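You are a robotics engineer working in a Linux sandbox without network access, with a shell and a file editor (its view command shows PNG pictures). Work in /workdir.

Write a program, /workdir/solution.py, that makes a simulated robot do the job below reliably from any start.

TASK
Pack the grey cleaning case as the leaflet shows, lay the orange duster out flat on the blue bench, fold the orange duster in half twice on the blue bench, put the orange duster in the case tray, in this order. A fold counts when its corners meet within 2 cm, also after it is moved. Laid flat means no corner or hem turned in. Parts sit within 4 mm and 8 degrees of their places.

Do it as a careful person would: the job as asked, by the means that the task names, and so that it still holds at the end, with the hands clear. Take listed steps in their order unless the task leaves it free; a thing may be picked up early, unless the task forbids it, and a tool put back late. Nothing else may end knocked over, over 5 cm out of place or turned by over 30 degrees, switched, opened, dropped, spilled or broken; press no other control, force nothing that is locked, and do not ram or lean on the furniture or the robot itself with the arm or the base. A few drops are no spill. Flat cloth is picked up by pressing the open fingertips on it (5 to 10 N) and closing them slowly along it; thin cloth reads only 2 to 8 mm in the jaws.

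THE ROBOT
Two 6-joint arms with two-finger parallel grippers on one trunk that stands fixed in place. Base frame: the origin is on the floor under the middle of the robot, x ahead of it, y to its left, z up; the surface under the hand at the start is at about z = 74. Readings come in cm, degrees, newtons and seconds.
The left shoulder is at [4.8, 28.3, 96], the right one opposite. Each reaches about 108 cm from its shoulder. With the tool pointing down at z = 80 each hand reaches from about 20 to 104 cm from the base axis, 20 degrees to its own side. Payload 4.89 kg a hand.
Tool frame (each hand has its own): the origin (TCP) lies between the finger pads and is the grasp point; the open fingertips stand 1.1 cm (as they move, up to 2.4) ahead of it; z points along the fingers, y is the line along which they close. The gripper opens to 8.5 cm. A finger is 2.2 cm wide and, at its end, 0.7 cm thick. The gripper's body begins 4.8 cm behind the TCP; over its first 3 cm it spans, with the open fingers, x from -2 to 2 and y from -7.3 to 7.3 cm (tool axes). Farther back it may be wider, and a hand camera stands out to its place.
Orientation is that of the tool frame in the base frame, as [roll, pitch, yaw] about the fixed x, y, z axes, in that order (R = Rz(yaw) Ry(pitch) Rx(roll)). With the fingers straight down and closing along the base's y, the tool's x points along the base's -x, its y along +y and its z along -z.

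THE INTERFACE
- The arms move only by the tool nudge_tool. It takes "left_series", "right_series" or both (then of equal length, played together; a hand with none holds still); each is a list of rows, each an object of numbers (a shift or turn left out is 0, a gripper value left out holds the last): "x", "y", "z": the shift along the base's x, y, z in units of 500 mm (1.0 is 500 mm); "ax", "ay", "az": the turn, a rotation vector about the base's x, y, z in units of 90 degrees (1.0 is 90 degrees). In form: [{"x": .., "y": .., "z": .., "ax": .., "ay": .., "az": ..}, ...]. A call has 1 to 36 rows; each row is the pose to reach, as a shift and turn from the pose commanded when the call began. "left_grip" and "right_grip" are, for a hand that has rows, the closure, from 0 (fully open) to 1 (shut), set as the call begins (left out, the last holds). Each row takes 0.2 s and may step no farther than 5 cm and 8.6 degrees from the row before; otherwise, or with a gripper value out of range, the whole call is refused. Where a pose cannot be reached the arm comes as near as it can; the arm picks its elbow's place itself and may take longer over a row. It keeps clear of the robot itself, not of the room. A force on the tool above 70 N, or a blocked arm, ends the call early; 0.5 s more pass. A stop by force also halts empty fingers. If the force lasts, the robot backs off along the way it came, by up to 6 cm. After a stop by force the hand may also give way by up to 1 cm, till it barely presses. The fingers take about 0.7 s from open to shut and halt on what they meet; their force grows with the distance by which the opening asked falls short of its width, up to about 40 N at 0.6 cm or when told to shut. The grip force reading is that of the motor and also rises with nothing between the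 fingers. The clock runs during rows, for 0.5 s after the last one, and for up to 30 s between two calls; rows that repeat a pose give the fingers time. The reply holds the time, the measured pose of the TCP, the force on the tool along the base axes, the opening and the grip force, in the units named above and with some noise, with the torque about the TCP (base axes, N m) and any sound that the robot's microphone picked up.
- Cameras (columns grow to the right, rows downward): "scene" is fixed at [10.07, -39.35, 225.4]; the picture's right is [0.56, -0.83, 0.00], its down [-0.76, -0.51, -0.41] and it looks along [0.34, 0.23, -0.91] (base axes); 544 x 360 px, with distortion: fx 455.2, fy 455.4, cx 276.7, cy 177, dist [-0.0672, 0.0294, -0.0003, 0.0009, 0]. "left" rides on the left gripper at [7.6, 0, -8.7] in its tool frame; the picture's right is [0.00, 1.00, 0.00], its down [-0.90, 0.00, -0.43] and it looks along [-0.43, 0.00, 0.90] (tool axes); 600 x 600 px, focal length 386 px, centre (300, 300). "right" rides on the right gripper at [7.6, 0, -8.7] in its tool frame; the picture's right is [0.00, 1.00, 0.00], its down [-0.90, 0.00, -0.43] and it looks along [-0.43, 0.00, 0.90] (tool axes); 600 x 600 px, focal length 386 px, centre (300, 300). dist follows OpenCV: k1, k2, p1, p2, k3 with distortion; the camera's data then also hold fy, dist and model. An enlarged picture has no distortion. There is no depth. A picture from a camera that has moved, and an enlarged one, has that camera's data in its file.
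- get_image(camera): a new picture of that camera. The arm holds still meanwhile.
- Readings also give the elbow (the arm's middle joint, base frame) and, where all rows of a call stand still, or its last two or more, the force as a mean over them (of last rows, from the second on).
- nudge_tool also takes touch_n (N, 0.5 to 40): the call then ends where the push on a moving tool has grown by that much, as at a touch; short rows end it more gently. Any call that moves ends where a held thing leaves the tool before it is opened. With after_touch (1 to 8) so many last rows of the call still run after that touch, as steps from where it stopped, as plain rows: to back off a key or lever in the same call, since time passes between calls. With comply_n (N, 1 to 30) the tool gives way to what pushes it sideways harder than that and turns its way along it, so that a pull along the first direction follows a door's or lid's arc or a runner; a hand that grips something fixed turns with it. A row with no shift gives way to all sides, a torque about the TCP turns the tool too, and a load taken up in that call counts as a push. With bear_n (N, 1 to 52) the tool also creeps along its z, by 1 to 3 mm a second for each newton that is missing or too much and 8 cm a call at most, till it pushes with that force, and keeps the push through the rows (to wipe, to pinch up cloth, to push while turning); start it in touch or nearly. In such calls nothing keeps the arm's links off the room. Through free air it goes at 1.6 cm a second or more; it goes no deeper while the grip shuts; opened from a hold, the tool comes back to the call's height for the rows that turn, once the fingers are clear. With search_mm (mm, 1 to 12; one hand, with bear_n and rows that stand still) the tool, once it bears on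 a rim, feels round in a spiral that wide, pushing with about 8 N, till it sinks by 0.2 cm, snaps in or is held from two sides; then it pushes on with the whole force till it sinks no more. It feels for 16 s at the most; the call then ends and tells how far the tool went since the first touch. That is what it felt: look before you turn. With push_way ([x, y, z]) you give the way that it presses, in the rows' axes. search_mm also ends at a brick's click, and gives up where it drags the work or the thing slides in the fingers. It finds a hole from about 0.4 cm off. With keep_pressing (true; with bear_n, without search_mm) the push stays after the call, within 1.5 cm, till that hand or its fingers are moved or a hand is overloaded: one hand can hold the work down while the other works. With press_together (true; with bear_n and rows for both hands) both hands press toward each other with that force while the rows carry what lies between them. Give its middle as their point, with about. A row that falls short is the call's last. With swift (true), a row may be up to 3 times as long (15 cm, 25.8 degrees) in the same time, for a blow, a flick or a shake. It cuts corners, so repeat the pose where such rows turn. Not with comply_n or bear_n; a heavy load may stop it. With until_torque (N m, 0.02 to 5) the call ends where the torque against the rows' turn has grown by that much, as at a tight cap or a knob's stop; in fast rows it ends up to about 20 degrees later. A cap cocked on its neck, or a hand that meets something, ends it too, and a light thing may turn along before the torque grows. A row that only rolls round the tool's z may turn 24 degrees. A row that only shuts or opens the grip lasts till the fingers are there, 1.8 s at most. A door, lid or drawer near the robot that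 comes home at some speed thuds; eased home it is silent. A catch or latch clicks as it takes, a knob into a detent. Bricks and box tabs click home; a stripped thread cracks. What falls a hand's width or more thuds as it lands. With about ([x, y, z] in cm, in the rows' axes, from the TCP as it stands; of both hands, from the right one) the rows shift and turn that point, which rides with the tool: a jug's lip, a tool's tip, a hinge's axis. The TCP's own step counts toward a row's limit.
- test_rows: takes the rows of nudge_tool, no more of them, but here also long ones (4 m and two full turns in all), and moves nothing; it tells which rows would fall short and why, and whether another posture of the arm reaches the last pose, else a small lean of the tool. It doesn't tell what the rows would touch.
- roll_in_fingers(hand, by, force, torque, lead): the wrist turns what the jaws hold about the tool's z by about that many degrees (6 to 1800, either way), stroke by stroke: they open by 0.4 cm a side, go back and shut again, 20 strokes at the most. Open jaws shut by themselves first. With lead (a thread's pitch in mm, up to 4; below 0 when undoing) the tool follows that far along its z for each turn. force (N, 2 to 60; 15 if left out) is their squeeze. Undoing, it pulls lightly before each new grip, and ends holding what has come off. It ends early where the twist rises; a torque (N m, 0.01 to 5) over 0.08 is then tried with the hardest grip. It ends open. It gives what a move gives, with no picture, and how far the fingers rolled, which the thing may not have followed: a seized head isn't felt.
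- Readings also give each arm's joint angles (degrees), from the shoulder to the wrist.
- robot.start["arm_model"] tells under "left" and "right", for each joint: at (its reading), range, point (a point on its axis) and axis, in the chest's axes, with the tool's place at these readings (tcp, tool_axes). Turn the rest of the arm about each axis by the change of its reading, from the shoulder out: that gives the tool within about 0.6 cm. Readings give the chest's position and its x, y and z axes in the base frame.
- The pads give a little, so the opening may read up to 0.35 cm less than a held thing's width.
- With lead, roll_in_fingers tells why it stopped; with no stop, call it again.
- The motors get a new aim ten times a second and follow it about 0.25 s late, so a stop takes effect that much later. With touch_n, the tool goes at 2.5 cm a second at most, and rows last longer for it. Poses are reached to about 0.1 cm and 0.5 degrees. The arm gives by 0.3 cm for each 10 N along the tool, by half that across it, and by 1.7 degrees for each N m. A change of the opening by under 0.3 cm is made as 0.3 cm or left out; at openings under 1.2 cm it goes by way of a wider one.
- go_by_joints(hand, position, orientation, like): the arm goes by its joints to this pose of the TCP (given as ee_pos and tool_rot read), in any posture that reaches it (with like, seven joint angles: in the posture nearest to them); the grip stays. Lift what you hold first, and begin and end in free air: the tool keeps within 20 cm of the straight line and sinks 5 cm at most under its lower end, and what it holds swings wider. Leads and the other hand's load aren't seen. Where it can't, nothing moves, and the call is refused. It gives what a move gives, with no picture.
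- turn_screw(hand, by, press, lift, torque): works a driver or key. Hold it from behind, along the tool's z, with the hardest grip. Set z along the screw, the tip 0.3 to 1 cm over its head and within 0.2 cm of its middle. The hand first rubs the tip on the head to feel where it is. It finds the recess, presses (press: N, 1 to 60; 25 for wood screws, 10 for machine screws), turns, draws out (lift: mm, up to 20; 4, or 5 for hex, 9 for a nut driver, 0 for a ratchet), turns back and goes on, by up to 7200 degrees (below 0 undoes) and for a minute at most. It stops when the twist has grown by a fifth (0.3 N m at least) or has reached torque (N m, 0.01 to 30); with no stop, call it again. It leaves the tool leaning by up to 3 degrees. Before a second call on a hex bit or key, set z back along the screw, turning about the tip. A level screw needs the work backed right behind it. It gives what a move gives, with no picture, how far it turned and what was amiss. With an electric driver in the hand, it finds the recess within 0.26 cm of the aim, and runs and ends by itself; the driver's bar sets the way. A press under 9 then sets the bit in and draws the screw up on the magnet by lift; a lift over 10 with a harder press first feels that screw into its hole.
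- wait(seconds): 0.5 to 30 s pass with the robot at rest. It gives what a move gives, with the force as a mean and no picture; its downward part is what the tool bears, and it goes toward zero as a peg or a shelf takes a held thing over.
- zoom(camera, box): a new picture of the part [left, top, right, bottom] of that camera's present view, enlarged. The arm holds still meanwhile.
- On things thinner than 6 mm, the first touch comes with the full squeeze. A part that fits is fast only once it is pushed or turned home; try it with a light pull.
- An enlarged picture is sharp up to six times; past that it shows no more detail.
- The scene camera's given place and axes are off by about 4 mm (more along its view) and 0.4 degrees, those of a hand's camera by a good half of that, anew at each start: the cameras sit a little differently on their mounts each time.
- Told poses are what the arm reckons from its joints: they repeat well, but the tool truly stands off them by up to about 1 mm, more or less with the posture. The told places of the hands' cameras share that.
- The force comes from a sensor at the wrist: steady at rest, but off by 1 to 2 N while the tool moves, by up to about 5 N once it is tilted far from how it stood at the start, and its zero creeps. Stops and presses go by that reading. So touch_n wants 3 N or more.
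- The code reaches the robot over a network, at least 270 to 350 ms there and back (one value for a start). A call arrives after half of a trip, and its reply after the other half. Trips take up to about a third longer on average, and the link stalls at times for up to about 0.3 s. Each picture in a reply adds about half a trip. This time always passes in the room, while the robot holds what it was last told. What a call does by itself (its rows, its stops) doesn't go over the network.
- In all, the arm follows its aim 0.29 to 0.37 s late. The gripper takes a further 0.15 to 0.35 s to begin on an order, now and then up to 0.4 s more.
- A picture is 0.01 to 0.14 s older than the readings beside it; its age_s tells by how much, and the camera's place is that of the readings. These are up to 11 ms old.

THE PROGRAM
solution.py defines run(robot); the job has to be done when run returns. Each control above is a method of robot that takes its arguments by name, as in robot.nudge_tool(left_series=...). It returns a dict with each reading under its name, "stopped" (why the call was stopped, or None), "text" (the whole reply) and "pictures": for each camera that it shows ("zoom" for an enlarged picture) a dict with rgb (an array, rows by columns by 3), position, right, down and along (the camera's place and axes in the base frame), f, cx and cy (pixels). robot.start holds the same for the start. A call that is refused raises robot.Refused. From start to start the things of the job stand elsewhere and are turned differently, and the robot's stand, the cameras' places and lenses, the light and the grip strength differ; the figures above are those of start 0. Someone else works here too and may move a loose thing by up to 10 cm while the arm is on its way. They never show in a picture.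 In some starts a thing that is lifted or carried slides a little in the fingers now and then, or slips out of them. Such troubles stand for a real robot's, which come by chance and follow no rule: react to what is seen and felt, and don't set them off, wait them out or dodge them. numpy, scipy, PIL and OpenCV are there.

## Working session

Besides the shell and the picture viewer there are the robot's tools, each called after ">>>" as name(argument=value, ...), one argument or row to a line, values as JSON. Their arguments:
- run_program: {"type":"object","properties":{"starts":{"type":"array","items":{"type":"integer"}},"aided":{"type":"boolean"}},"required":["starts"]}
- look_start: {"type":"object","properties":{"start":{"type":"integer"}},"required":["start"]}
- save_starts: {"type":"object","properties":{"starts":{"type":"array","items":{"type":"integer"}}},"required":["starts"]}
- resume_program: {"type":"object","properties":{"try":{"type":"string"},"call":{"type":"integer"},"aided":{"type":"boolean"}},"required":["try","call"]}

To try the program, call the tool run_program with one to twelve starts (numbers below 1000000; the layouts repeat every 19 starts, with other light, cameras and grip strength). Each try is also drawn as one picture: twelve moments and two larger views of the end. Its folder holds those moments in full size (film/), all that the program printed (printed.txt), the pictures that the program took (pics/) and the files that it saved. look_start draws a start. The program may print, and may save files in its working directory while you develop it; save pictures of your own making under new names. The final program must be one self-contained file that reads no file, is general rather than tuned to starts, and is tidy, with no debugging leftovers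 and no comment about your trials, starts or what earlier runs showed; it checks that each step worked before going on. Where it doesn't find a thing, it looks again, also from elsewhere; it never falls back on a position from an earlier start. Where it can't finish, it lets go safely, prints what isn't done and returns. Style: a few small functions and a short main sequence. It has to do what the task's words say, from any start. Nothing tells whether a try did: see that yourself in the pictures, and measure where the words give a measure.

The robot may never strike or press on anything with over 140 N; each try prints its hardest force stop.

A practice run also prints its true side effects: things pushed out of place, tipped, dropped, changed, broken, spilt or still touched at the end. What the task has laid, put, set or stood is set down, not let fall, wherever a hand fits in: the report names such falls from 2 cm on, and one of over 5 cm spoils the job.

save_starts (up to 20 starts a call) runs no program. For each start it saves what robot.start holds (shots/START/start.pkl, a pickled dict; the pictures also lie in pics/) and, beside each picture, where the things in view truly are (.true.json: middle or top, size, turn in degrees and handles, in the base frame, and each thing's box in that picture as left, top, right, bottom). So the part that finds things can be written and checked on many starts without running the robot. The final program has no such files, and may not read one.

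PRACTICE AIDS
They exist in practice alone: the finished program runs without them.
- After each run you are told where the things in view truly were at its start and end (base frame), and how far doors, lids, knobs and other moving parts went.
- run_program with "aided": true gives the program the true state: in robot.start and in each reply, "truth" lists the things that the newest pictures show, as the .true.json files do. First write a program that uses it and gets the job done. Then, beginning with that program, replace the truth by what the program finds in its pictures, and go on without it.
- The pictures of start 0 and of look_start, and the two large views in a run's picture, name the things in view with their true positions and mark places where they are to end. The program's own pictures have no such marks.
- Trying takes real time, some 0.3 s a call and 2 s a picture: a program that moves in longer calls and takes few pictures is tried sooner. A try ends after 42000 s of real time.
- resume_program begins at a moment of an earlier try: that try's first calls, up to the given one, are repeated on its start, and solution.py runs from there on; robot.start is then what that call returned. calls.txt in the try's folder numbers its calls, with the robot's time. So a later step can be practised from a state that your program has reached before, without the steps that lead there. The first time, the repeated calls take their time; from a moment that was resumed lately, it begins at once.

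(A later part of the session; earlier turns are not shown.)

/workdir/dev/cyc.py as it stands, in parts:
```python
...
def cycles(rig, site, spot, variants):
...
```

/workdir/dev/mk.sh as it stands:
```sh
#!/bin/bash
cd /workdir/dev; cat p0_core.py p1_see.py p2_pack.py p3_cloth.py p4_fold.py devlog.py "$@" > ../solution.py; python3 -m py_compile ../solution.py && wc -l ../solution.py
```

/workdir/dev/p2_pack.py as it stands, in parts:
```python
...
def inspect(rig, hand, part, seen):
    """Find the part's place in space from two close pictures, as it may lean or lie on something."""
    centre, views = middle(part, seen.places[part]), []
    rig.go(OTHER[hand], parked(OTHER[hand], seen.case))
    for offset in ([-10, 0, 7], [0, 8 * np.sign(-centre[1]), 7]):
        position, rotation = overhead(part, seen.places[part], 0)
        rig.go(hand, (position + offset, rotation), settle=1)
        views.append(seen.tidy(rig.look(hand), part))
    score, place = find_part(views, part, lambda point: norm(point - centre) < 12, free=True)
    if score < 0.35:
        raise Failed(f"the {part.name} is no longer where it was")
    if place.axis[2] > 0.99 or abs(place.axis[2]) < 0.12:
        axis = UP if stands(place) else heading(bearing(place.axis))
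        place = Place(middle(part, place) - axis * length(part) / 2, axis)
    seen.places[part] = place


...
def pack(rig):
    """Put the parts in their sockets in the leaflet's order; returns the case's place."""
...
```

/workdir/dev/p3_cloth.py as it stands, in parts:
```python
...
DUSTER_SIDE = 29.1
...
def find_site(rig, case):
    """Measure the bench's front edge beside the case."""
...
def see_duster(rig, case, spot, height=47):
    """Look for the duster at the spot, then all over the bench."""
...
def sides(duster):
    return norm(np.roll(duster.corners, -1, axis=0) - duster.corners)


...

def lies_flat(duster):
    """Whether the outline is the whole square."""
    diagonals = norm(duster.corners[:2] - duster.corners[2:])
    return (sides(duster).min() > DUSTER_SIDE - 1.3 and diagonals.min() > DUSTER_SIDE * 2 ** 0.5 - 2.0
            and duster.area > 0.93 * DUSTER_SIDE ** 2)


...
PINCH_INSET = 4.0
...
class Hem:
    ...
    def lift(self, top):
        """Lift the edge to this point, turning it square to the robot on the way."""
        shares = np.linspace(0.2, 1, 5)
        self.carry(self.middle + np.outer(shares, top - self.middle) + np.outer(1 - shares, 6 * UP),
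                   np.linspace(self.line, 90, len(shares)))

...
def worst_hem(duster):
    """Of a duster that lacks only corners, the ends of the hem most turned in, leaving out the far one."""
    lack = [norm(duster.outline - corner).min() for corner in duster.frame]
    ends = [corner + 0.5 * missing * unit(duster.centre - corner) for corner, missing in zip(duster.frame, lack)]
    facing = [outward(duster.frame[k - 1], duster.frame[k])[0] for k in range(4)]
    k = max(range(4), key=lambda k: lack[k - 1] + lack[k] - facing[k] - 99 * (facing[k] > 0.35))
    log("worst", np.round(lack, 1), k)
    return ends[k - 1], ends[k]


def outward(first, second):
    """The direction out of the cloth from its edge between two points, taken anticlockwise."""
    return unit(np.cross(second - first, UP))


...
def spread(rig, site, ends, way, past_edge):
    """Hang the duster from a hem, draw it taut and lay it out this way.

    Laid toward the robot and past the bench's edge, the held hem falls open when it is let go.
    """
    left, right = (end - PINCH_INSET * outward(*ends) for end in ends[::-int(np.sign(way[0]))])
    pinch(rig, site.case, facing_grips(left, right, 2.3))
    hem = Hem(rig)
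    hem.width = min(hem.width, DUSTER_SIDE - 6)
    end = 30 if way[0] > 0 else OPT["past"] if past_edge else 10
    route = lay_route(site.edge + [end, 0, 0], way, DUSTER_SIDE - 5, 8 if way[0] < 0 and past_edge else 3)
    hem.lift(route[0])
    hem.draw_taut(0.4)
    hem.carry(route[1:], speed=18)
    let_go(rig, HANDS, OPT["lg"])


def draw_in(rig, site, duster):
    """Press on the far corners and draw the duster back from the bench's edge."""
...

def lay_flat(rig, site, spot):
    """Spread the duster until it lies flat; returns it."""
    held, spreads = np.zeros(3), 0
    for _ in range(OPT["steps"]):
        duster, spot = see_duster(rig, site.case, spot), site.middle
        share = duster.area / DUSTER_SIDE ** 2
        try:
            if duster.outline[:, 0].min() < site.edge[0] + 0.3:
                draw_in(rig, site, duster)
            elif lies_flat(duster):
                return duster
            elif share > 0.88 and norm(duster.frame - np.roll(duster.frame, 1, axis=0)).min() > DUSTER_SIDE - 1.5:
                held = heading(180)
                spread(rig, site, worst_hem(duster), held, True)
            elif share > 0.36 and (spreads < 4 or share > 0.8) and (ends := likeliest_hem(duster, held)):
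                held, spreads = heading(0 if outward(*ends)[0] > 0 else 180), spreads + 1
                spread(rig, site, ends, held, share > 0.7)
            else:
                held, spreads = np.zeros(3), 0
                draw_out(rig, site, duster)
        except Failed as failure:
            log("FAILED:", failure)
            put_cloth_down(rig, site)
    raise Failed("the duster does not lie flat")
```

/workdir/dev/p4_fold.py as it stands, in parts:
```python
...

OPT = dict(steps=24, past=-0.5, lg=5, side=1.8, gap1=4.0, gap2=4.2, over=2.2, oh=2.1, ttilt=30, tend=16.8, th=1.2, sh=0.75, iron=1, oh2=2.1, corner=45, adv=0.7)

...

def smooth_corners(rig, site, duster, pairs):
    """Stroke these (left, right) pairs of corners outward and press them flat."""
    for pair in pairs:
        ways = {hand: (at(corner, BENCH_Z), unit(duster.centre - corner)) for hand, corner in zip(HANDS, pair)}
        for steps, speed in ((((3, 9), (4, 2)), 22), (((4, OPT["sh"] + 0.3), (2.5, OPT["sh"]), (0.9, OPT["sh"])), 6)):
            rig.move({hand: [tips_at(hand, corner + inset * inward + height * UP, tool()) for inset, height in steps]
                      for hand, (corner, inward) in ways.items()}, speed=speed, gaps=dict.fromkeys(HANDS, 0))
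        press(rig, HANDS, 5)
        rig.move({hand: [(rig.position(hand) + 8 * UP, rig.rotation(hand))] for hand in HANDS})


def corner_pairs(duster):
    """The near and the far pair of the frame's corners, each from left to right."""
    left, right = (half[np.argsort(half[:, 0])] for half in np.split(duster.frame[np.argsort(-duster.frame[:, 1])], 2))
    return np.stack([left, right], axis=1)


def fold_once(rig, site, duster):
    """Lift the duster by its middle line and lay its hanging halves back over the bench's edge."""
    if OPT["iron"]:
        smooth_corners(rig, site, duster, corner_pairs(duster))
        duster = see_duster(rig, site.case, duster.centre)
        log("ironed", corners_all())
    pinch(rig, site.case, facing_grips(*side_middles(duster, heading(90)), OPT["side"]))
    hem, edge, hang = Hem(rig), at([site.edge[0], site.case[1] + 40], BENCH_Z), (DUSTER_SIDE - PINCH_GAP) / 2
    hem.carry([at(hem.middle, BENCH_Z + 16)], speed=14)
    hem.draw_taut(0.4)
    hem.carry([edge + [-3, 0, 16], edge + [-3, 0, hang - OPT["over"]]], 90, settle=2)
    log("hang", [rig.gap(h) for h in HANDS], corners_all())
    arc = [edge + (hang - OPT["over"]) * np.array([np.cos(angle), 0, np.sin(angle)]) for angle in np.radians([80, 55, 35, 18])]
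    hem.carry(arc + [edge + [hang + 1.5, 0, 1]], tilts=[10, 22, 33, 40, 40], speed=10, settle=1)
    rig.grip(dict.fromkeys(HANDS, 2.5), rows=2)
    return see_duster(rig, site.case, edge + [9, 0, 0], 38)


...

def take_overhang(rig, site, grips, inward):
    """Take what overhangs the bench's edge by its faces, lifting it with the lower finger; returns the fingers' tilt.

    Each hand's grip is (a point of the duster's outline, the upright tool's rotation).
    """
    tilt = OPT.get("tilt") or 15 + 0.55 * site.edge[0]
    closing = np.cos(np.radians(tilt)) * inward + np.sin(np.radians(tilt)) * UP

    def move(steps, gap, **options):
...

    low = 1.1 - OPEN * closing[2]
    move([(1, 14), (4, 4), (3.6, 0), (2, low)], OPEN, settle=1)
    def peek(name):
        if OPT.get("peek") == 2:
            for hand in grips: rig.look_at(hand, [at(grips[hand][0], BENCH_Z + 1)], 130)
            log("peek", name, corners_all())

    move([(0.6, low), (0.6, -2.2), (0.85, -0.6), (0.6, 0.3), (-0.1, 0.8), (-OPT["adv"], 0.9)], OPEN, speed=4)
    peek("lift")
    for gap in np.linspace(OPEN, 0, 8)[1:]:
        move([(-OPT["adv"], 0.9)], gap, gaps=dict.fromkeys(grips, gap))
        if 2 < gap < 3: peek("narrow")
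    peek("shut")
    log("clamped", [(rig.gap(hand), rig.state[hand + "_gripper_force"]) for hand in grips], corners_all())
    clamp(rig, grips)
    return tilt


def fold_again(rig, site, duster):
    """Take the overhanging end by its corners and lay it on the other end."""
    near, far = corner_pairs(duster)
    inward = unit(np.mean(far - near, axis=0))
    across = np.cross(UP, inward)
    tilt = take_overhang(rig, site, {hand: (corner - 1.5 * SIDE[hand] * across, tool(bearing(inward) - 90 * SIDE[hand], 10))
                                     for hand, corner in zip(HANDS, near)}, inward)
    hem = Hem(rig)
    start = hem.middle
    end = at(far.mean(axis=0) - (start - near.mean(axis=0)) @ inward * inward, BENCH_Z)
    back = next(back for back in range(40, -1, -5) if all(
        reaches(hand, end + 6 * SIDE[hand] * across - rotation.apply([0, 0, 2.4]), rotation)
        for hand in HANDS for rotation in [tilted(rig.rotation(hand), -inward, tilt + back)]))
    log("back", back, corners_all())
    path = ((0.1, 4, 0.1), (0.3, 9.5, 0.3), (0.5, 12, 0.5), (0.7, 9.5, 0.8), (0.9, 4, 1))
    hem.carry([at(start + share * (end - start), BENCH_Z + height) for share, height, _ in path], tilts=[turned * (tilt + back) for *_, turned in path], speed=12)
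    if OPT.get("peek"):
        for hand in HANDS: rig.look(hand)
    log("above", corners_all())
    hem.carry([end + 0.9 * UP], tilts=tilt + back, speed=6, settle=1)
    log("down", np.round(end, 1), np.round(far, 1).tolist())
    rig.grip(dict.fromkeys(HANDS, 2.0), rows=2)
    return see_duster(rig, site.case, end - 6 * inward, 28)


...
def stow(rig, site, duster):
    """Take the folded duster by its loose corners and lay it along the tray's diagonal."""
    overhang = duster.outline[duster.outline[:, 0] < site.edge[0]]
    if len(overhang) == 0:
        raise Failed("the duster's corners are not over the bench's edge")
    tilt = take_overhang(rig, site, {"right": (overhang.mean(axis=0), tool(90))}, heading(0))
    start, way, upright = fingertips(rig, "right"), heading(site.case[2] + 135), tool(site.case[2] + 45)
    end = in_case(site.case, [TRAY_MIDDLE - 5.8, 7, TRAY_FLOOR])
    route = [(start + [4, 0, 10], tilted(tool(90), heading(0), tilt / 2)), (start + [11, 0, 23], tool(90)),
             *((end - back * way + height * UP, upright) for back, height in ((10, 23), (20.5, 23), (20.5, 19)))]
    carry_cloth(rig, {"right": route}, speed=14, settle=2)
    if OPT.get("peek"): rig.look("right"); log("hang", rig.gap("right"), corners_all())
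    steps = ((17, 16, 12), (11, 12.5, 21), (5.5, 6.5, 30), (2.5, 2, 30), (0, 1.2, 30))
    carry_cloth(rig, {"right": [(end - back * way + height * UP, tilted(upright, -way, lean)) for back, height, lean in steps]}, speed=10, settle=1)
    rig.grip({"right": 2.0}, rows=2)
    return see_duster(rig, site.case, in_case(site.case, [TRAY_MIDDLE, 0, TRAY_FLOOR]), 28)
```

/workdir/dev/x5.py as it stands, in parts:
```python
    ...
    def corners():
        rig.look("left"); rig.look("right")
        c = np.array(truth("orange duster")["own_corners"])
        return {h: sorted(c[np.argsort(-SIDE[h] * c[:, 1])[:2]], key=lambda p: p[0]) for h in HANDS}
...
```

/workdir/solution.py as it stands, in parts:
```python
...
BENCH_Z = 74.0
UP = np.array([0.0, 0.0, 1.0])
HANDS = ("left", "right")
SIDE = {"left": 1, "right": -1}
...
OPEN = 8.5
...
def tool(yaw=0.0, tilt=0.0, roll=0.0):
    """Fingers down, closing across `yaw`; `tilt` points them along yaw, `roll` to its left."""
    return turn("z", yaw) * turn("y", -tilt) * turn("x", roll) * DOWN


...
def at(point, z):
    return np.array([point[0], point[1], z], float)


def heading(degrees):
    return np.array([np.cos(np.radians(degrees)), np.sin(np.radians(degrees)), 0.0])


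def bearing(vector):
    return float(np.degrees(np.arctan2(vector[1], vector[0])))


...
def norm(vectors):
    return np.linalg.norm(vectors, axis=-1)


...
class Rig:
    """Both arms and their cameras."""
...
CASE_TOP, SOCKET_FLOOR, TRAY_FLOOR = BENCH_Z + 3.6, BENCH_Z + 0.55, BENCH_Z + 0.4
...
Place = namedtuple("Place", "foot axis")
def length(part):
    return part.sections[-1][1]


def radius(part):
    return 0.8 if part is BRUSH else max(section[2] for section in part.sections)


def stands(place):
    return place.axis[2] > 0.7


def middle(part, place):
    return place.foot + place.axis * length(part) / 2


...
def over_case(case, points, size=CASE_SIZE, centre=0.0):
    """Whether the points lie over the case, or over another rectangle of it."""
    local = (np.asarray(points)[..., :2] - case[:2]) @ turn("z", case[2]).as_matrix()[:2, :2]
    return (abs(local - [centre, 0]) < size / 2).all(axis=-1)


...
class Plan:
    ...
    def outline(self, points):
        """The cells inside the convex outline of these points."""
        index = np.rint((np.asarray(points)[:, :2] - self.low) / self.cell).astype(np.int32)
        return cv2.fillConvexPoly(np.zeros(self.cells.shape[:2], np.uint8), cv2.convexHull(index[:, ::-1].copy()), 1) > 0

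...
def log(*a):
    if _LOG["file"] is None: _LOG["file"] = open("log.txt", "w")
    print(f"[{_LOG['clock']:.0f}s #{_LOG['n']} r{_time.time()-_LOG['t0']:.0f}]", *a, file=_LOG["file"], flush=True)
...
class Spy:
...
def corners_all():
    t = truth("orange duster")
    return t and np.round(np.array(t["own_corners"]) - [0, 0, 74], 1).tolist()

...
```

```bash
cd /workdir/dev; python3 - <<'E'
s=open('p4_fold.py').read()
a=s.index('def smooth_corners'); b=s.index('def fold_once')
moved=s[a:b]; s=s[:a]+s[b:]
s=s.replace('''    if OPT["iron"]:
        smooth_corners(rig, site, duster, corner_pairs(duster))
        duster = see_duster(rig, site.case, duster.centre)
        log("ironed", corners_all())
''','')
s=s.replace('def take_overhang(rig, site, grips, inward):','def take_overhang(rig, site, grips, inward, advance):')
s=s.replace('''    move([(0.6, low), (0.6, -2.2), (0.85, -0.6), (0.6, 0.3), (-0.1, 0.8), (-OPT["adv"], 0.9)], OPEN, speed=4)''','''    lift = [(0.6, low), (0.6, -2.2), (0.85, -0.6), (0.4, 0.4)] + [(-0.1, 0.8), (-0.7, 0.9)] * advance
    move(lift, OPEN, speed=4)''')
s=s.replace('move([(-OPT["adv"], 0.9)], gap, gaps','move(lift[-1:], gap, gaps')
s=s.replace('for hand, corner in zip(HANDS, near)}, inward)','for hand, corner in zip(HANDS, near)}, inward, False)')
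s=s.replace('corner - 1.5 * SIDE[hand] * across','corner - OPT["band"] * SIDE[hand] * across')
s=s.replace('tool(90))}, heading(0))','tool(90))}, heading(0), True)')
s=s.replace('adv=0.7','band=2.2, inset=4.0').replace(', iron=1','')
open('p4_fold.py','w').write(s)

s=open('p3_cloth.py').read()
moved=moved.replace('def smooth_corners(rig, site, duster, pairs):','def smooth_corners(rig, duster):').replace('Stroke these (left, right) pairs of corners outward','Stroke the corners outward').replace('for pair in pairs:','for pair in corner_pairs(duster):')
s=s.replace('def lay_flat(',moved+'def lay_flat(')
s=s.replace('''def lies_flat(duster):
    """Whether the outline is the whole square."""
    diagonals = norm(duster.corners[:2] - duster.corners[2:])
    return (sides(duster).min() > DUSTER_SIDE - 1.3 and diagonals.min() > DUSTER_SIDE * 2 ** 0.5 - 2.0
            and duster.area > 0.93 * DUSTER_SIDE ** 2)
''','''def frame_sides(duster):
    return norm(duster.frame - np.roll(duster.frame, 1, axis=0))


def lacks(duster):
    """How far the outline stays from each of the frame's corners."""
    return np.array([norm(duster.outline - corner).min() for corner in duster.frame])


def lies_flat(duster, lack):
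    """Whether the outline is the whole square, but for this much at a corner."""
    return frame_sides(duster).min() > DUSTER_SIDE - 0.9 and duster.area > 0.93 * DUSTER_SIDE ** 2 and lacks(duster).max() < lack
''')
s=s.replace('''    lack = [norm(duster.outline - corner).min() for corner in duster.frame]
''','''    lack = lacks(duster)
''')
s=s.replace('''    held, spreads = np.zeros(3), 0
    for _ in range(OPT["steps"]):''','''    held, spreads, smoothed = np.zeros(3), 0, False
    for _ in range(OPT["steps"]):''')
s=s.replace('''        try:
            if duster.outline[:, 0].min() < site.edge[0] + 0.3:
                draw_in(rig, site, duster)
            elif lies_flat(duster):
                return duster
            elif share > 0.88 and norm(duster.frame - np.roll(duster.frame, 1, axis=0)).min() > DUSTER_SIDE - 1.5:''','''        if share > 0.88: log("SQ", smoothed, round(share, 3), frame_sides(duster)[:2].round(1), lacks(duster).round(1), duster.frame[:, :2].round(1).tolist(), corners_all())
        if smoothed and lies_flat(duster, 1.25):
            return duster
        was_smoothed, smoothed = smoothed, False
        try:
            if duster.outline[:, 0].min() < site.edge[0] + 0.3:
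                draw_in(rig, site, duster)
            elif lies_flat(duster, 2.0) and not was_smoothed:
                smooth_corners(rig, duster)
                smoothed = True
            elif share > 0.88 and frame_sides(duster).min() > DUSTER_SIDE - 1.5:''')
s=s.replace('left, right = (end - PINCH_INSET * outward(*ends)','inset = OPT["inset"] if way[0] < 0 and past_edge else PINCH_INSET\n    left, right = (end - inset * outward(*ends)')
s=s.replace('way, DUSTER_SIDE - 5, 8 if','way, DUSTER_SIDE - 1 - inset, 8 if')
open('p3_cloth.py','w').write(s)

s=open('p2_pack.py').read()
s=s.replace('''        axis = UP if stands(place) else heading(bearing(place.axis))
        place = Place(middle(part, place) - axis * length(part) / 2, axis)
''','''        axis, rest = (UP, length(part) / 2) if stands(place) else (heading(bearing(place.axis)), radius(part))
        centre = middle(part, place)
        for floor in (TRAY_FLOOR, CASE_TOP) if over_case(seen.case, centre) else (BENCH_Z,):
            if abs(floor + rest - centre[2]) < 1:
                centre[2] = floor + rest
        place = Place(centre - axis * length(part) / 2, axis)
''')
open('p2_pack.py','w').write(s)
E
cat > v.py <<'E'
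V = [dict(inset=4.0, band=1.5), dict(inset=6.2, band=2.6)]
E
cat > x2.py <<'E'

def run(robot):
    rig = Rig(Spy(robot))
    try:
        case = pack(rig)
        log("PACKED", case.round(2), rig.mount["right"].round(3).tolist())
        site = find_site(rig, case)
        cycles(rig, site, at(case[:2] + [11, 63], BENCH_Z), V[::1 if int(robot.start["right_ee_pos"][0] * 100) % 2 else -1])
    except Failed as failure:
        print("not done:", failure)
E
./mk.sh cyc.py x2.py v.py; python3 -m pyflakes ../solution.py 2>&1 | head; sed -n '/^def fold_once/,$p' p4_fold.py | head -20
```

```text
1646 ../solution.py
python3.13: No module named pyflakes
def fold_once(rig, site, duster):
    """Lift the duster by its middle line and lay its hanging halves back over the bench's edge."""
    pinch(rig, site.case, facing_grips(*side_middles(duster, heading(90)), OPT["side"]))
    hem, edge, hang = Hem(rig), at([site.edge[0], site.case[1] + 40], BENCH_Z), (DUSTER_SIDE - PINCH_GAP) / 2
    hem.carry([at(hem.middle, BENCH_Z + 16)], speed=14)
    hem.draw_taut(0.4)
    hem.carry([edge + [-3, 0, 16], edge + [-3, 0, hang - OPT["over"]]], 90, settle=2)
    log("hang", [rig.gap(h) for h in HANDS], corners_all())
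    arc = [edge + (hang - OPT["over"]) * np.array([np.cos(angle), 0, np.sin(angle)]) for angle in np.radians([80, 55, 35, 18])]
    hem.carry(arc + [edge + [hang + 1.5, 0, 1]], tilts=[10, 22, 33, 40, 40], speed=10, settle=1)
    rig.grip(dict.fromkeys(HANDS, 2.5), rows=2)
    return see_duster(rig, site.case, edge + [9, 0, 0], 38)


def turn_strip(rig, site, duster):
    """Press on the duster and turn it lengthwise, with one end out over the bench's edge."""
    left, right = side_middles(duster, heading(90))
    reach_down(rig, site.case, facing_grips(left, right, 5.5), 2.5)
    press(rig, HANDS, 4)
    hem = Hem(rig)
```

```bash
cd /workdir; ls; ls dev; wc -l dev/*.py solution.py; cat dev/mk.sh
```

```text
__pycache__
dev
pics
runs
shots
solution.py
start0
view
base.py
cm.py
cyc.py
data.py
devlog.py
exp1.py
exp2.py
geo.py
helpers
main_pack.py
mk.sh
mont.py
offline.py
old_along.txt
old_along2.txt
old_clamp.txt
old_crease.txt
old_edge1.txt
old_edge2.txt
old_laying.txt
old_laying2.txt
old_laying3.txt
old_p3.txt
old_p3_c8.txt
old_p4.txt
old_p4_c10a.txt
old_p4_c8.txt
old_p4_c9a.txt
old_p4b.txt
old_scoop.txt
old_sweep.txt
old_sweep2.txt
p0_core.py
p1_see.py
p2_pack.py
p3_cloth.py
p4_fold.py
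table.py
v.py
x1.py
x10.py
x11.py
x12.py
x13.py
x2.py
x3.py
x4.py
x5.py
x6.py
x7.py
x8.py
x9.py
    58 dev/base.py
    29 dev/cm.py
    25 dev/cyc.py
    18 dev/data.py
    69 dev/devlog.py
    21 dev/exp1.py
    31 dev/exp2.py
    15 dev/geo.py
     9 dev/main_pack.py
    12 dev/mont.py
    20 dev/offline.py
   298 dev/p0_core.py
   364 dev/p1_see.py
   366 dev/p2_pack.py
   378 dev/p3_cloth.py
   135 dev/p4_fold.py
     6 dev/table.py
     1 dev/v.py
    89 dev/x1.py
    19 dev/x10.py
    26 dev/x11.py
    12 dev/x12.py
    30 dev/x13.py
    10 dev/x2.py
     7 dev/x3.py
    31 dev/x4.py
    25 dev/x5.py
    10 dev/x6.py
    13 dev/x7.py
     6 dev/x8.py
    21 dev/x9.py
  1646 solution.py
  3800 total
#!/bin/bash
cd /workdir/dev; cat p0_core.py p1_see.py p2_pack.py p3_cloth.py p4_fold.py devlog.py "$@" > ../solution.py; python3 -m py_compile ../solution.py && wc -l ../solution.py
```

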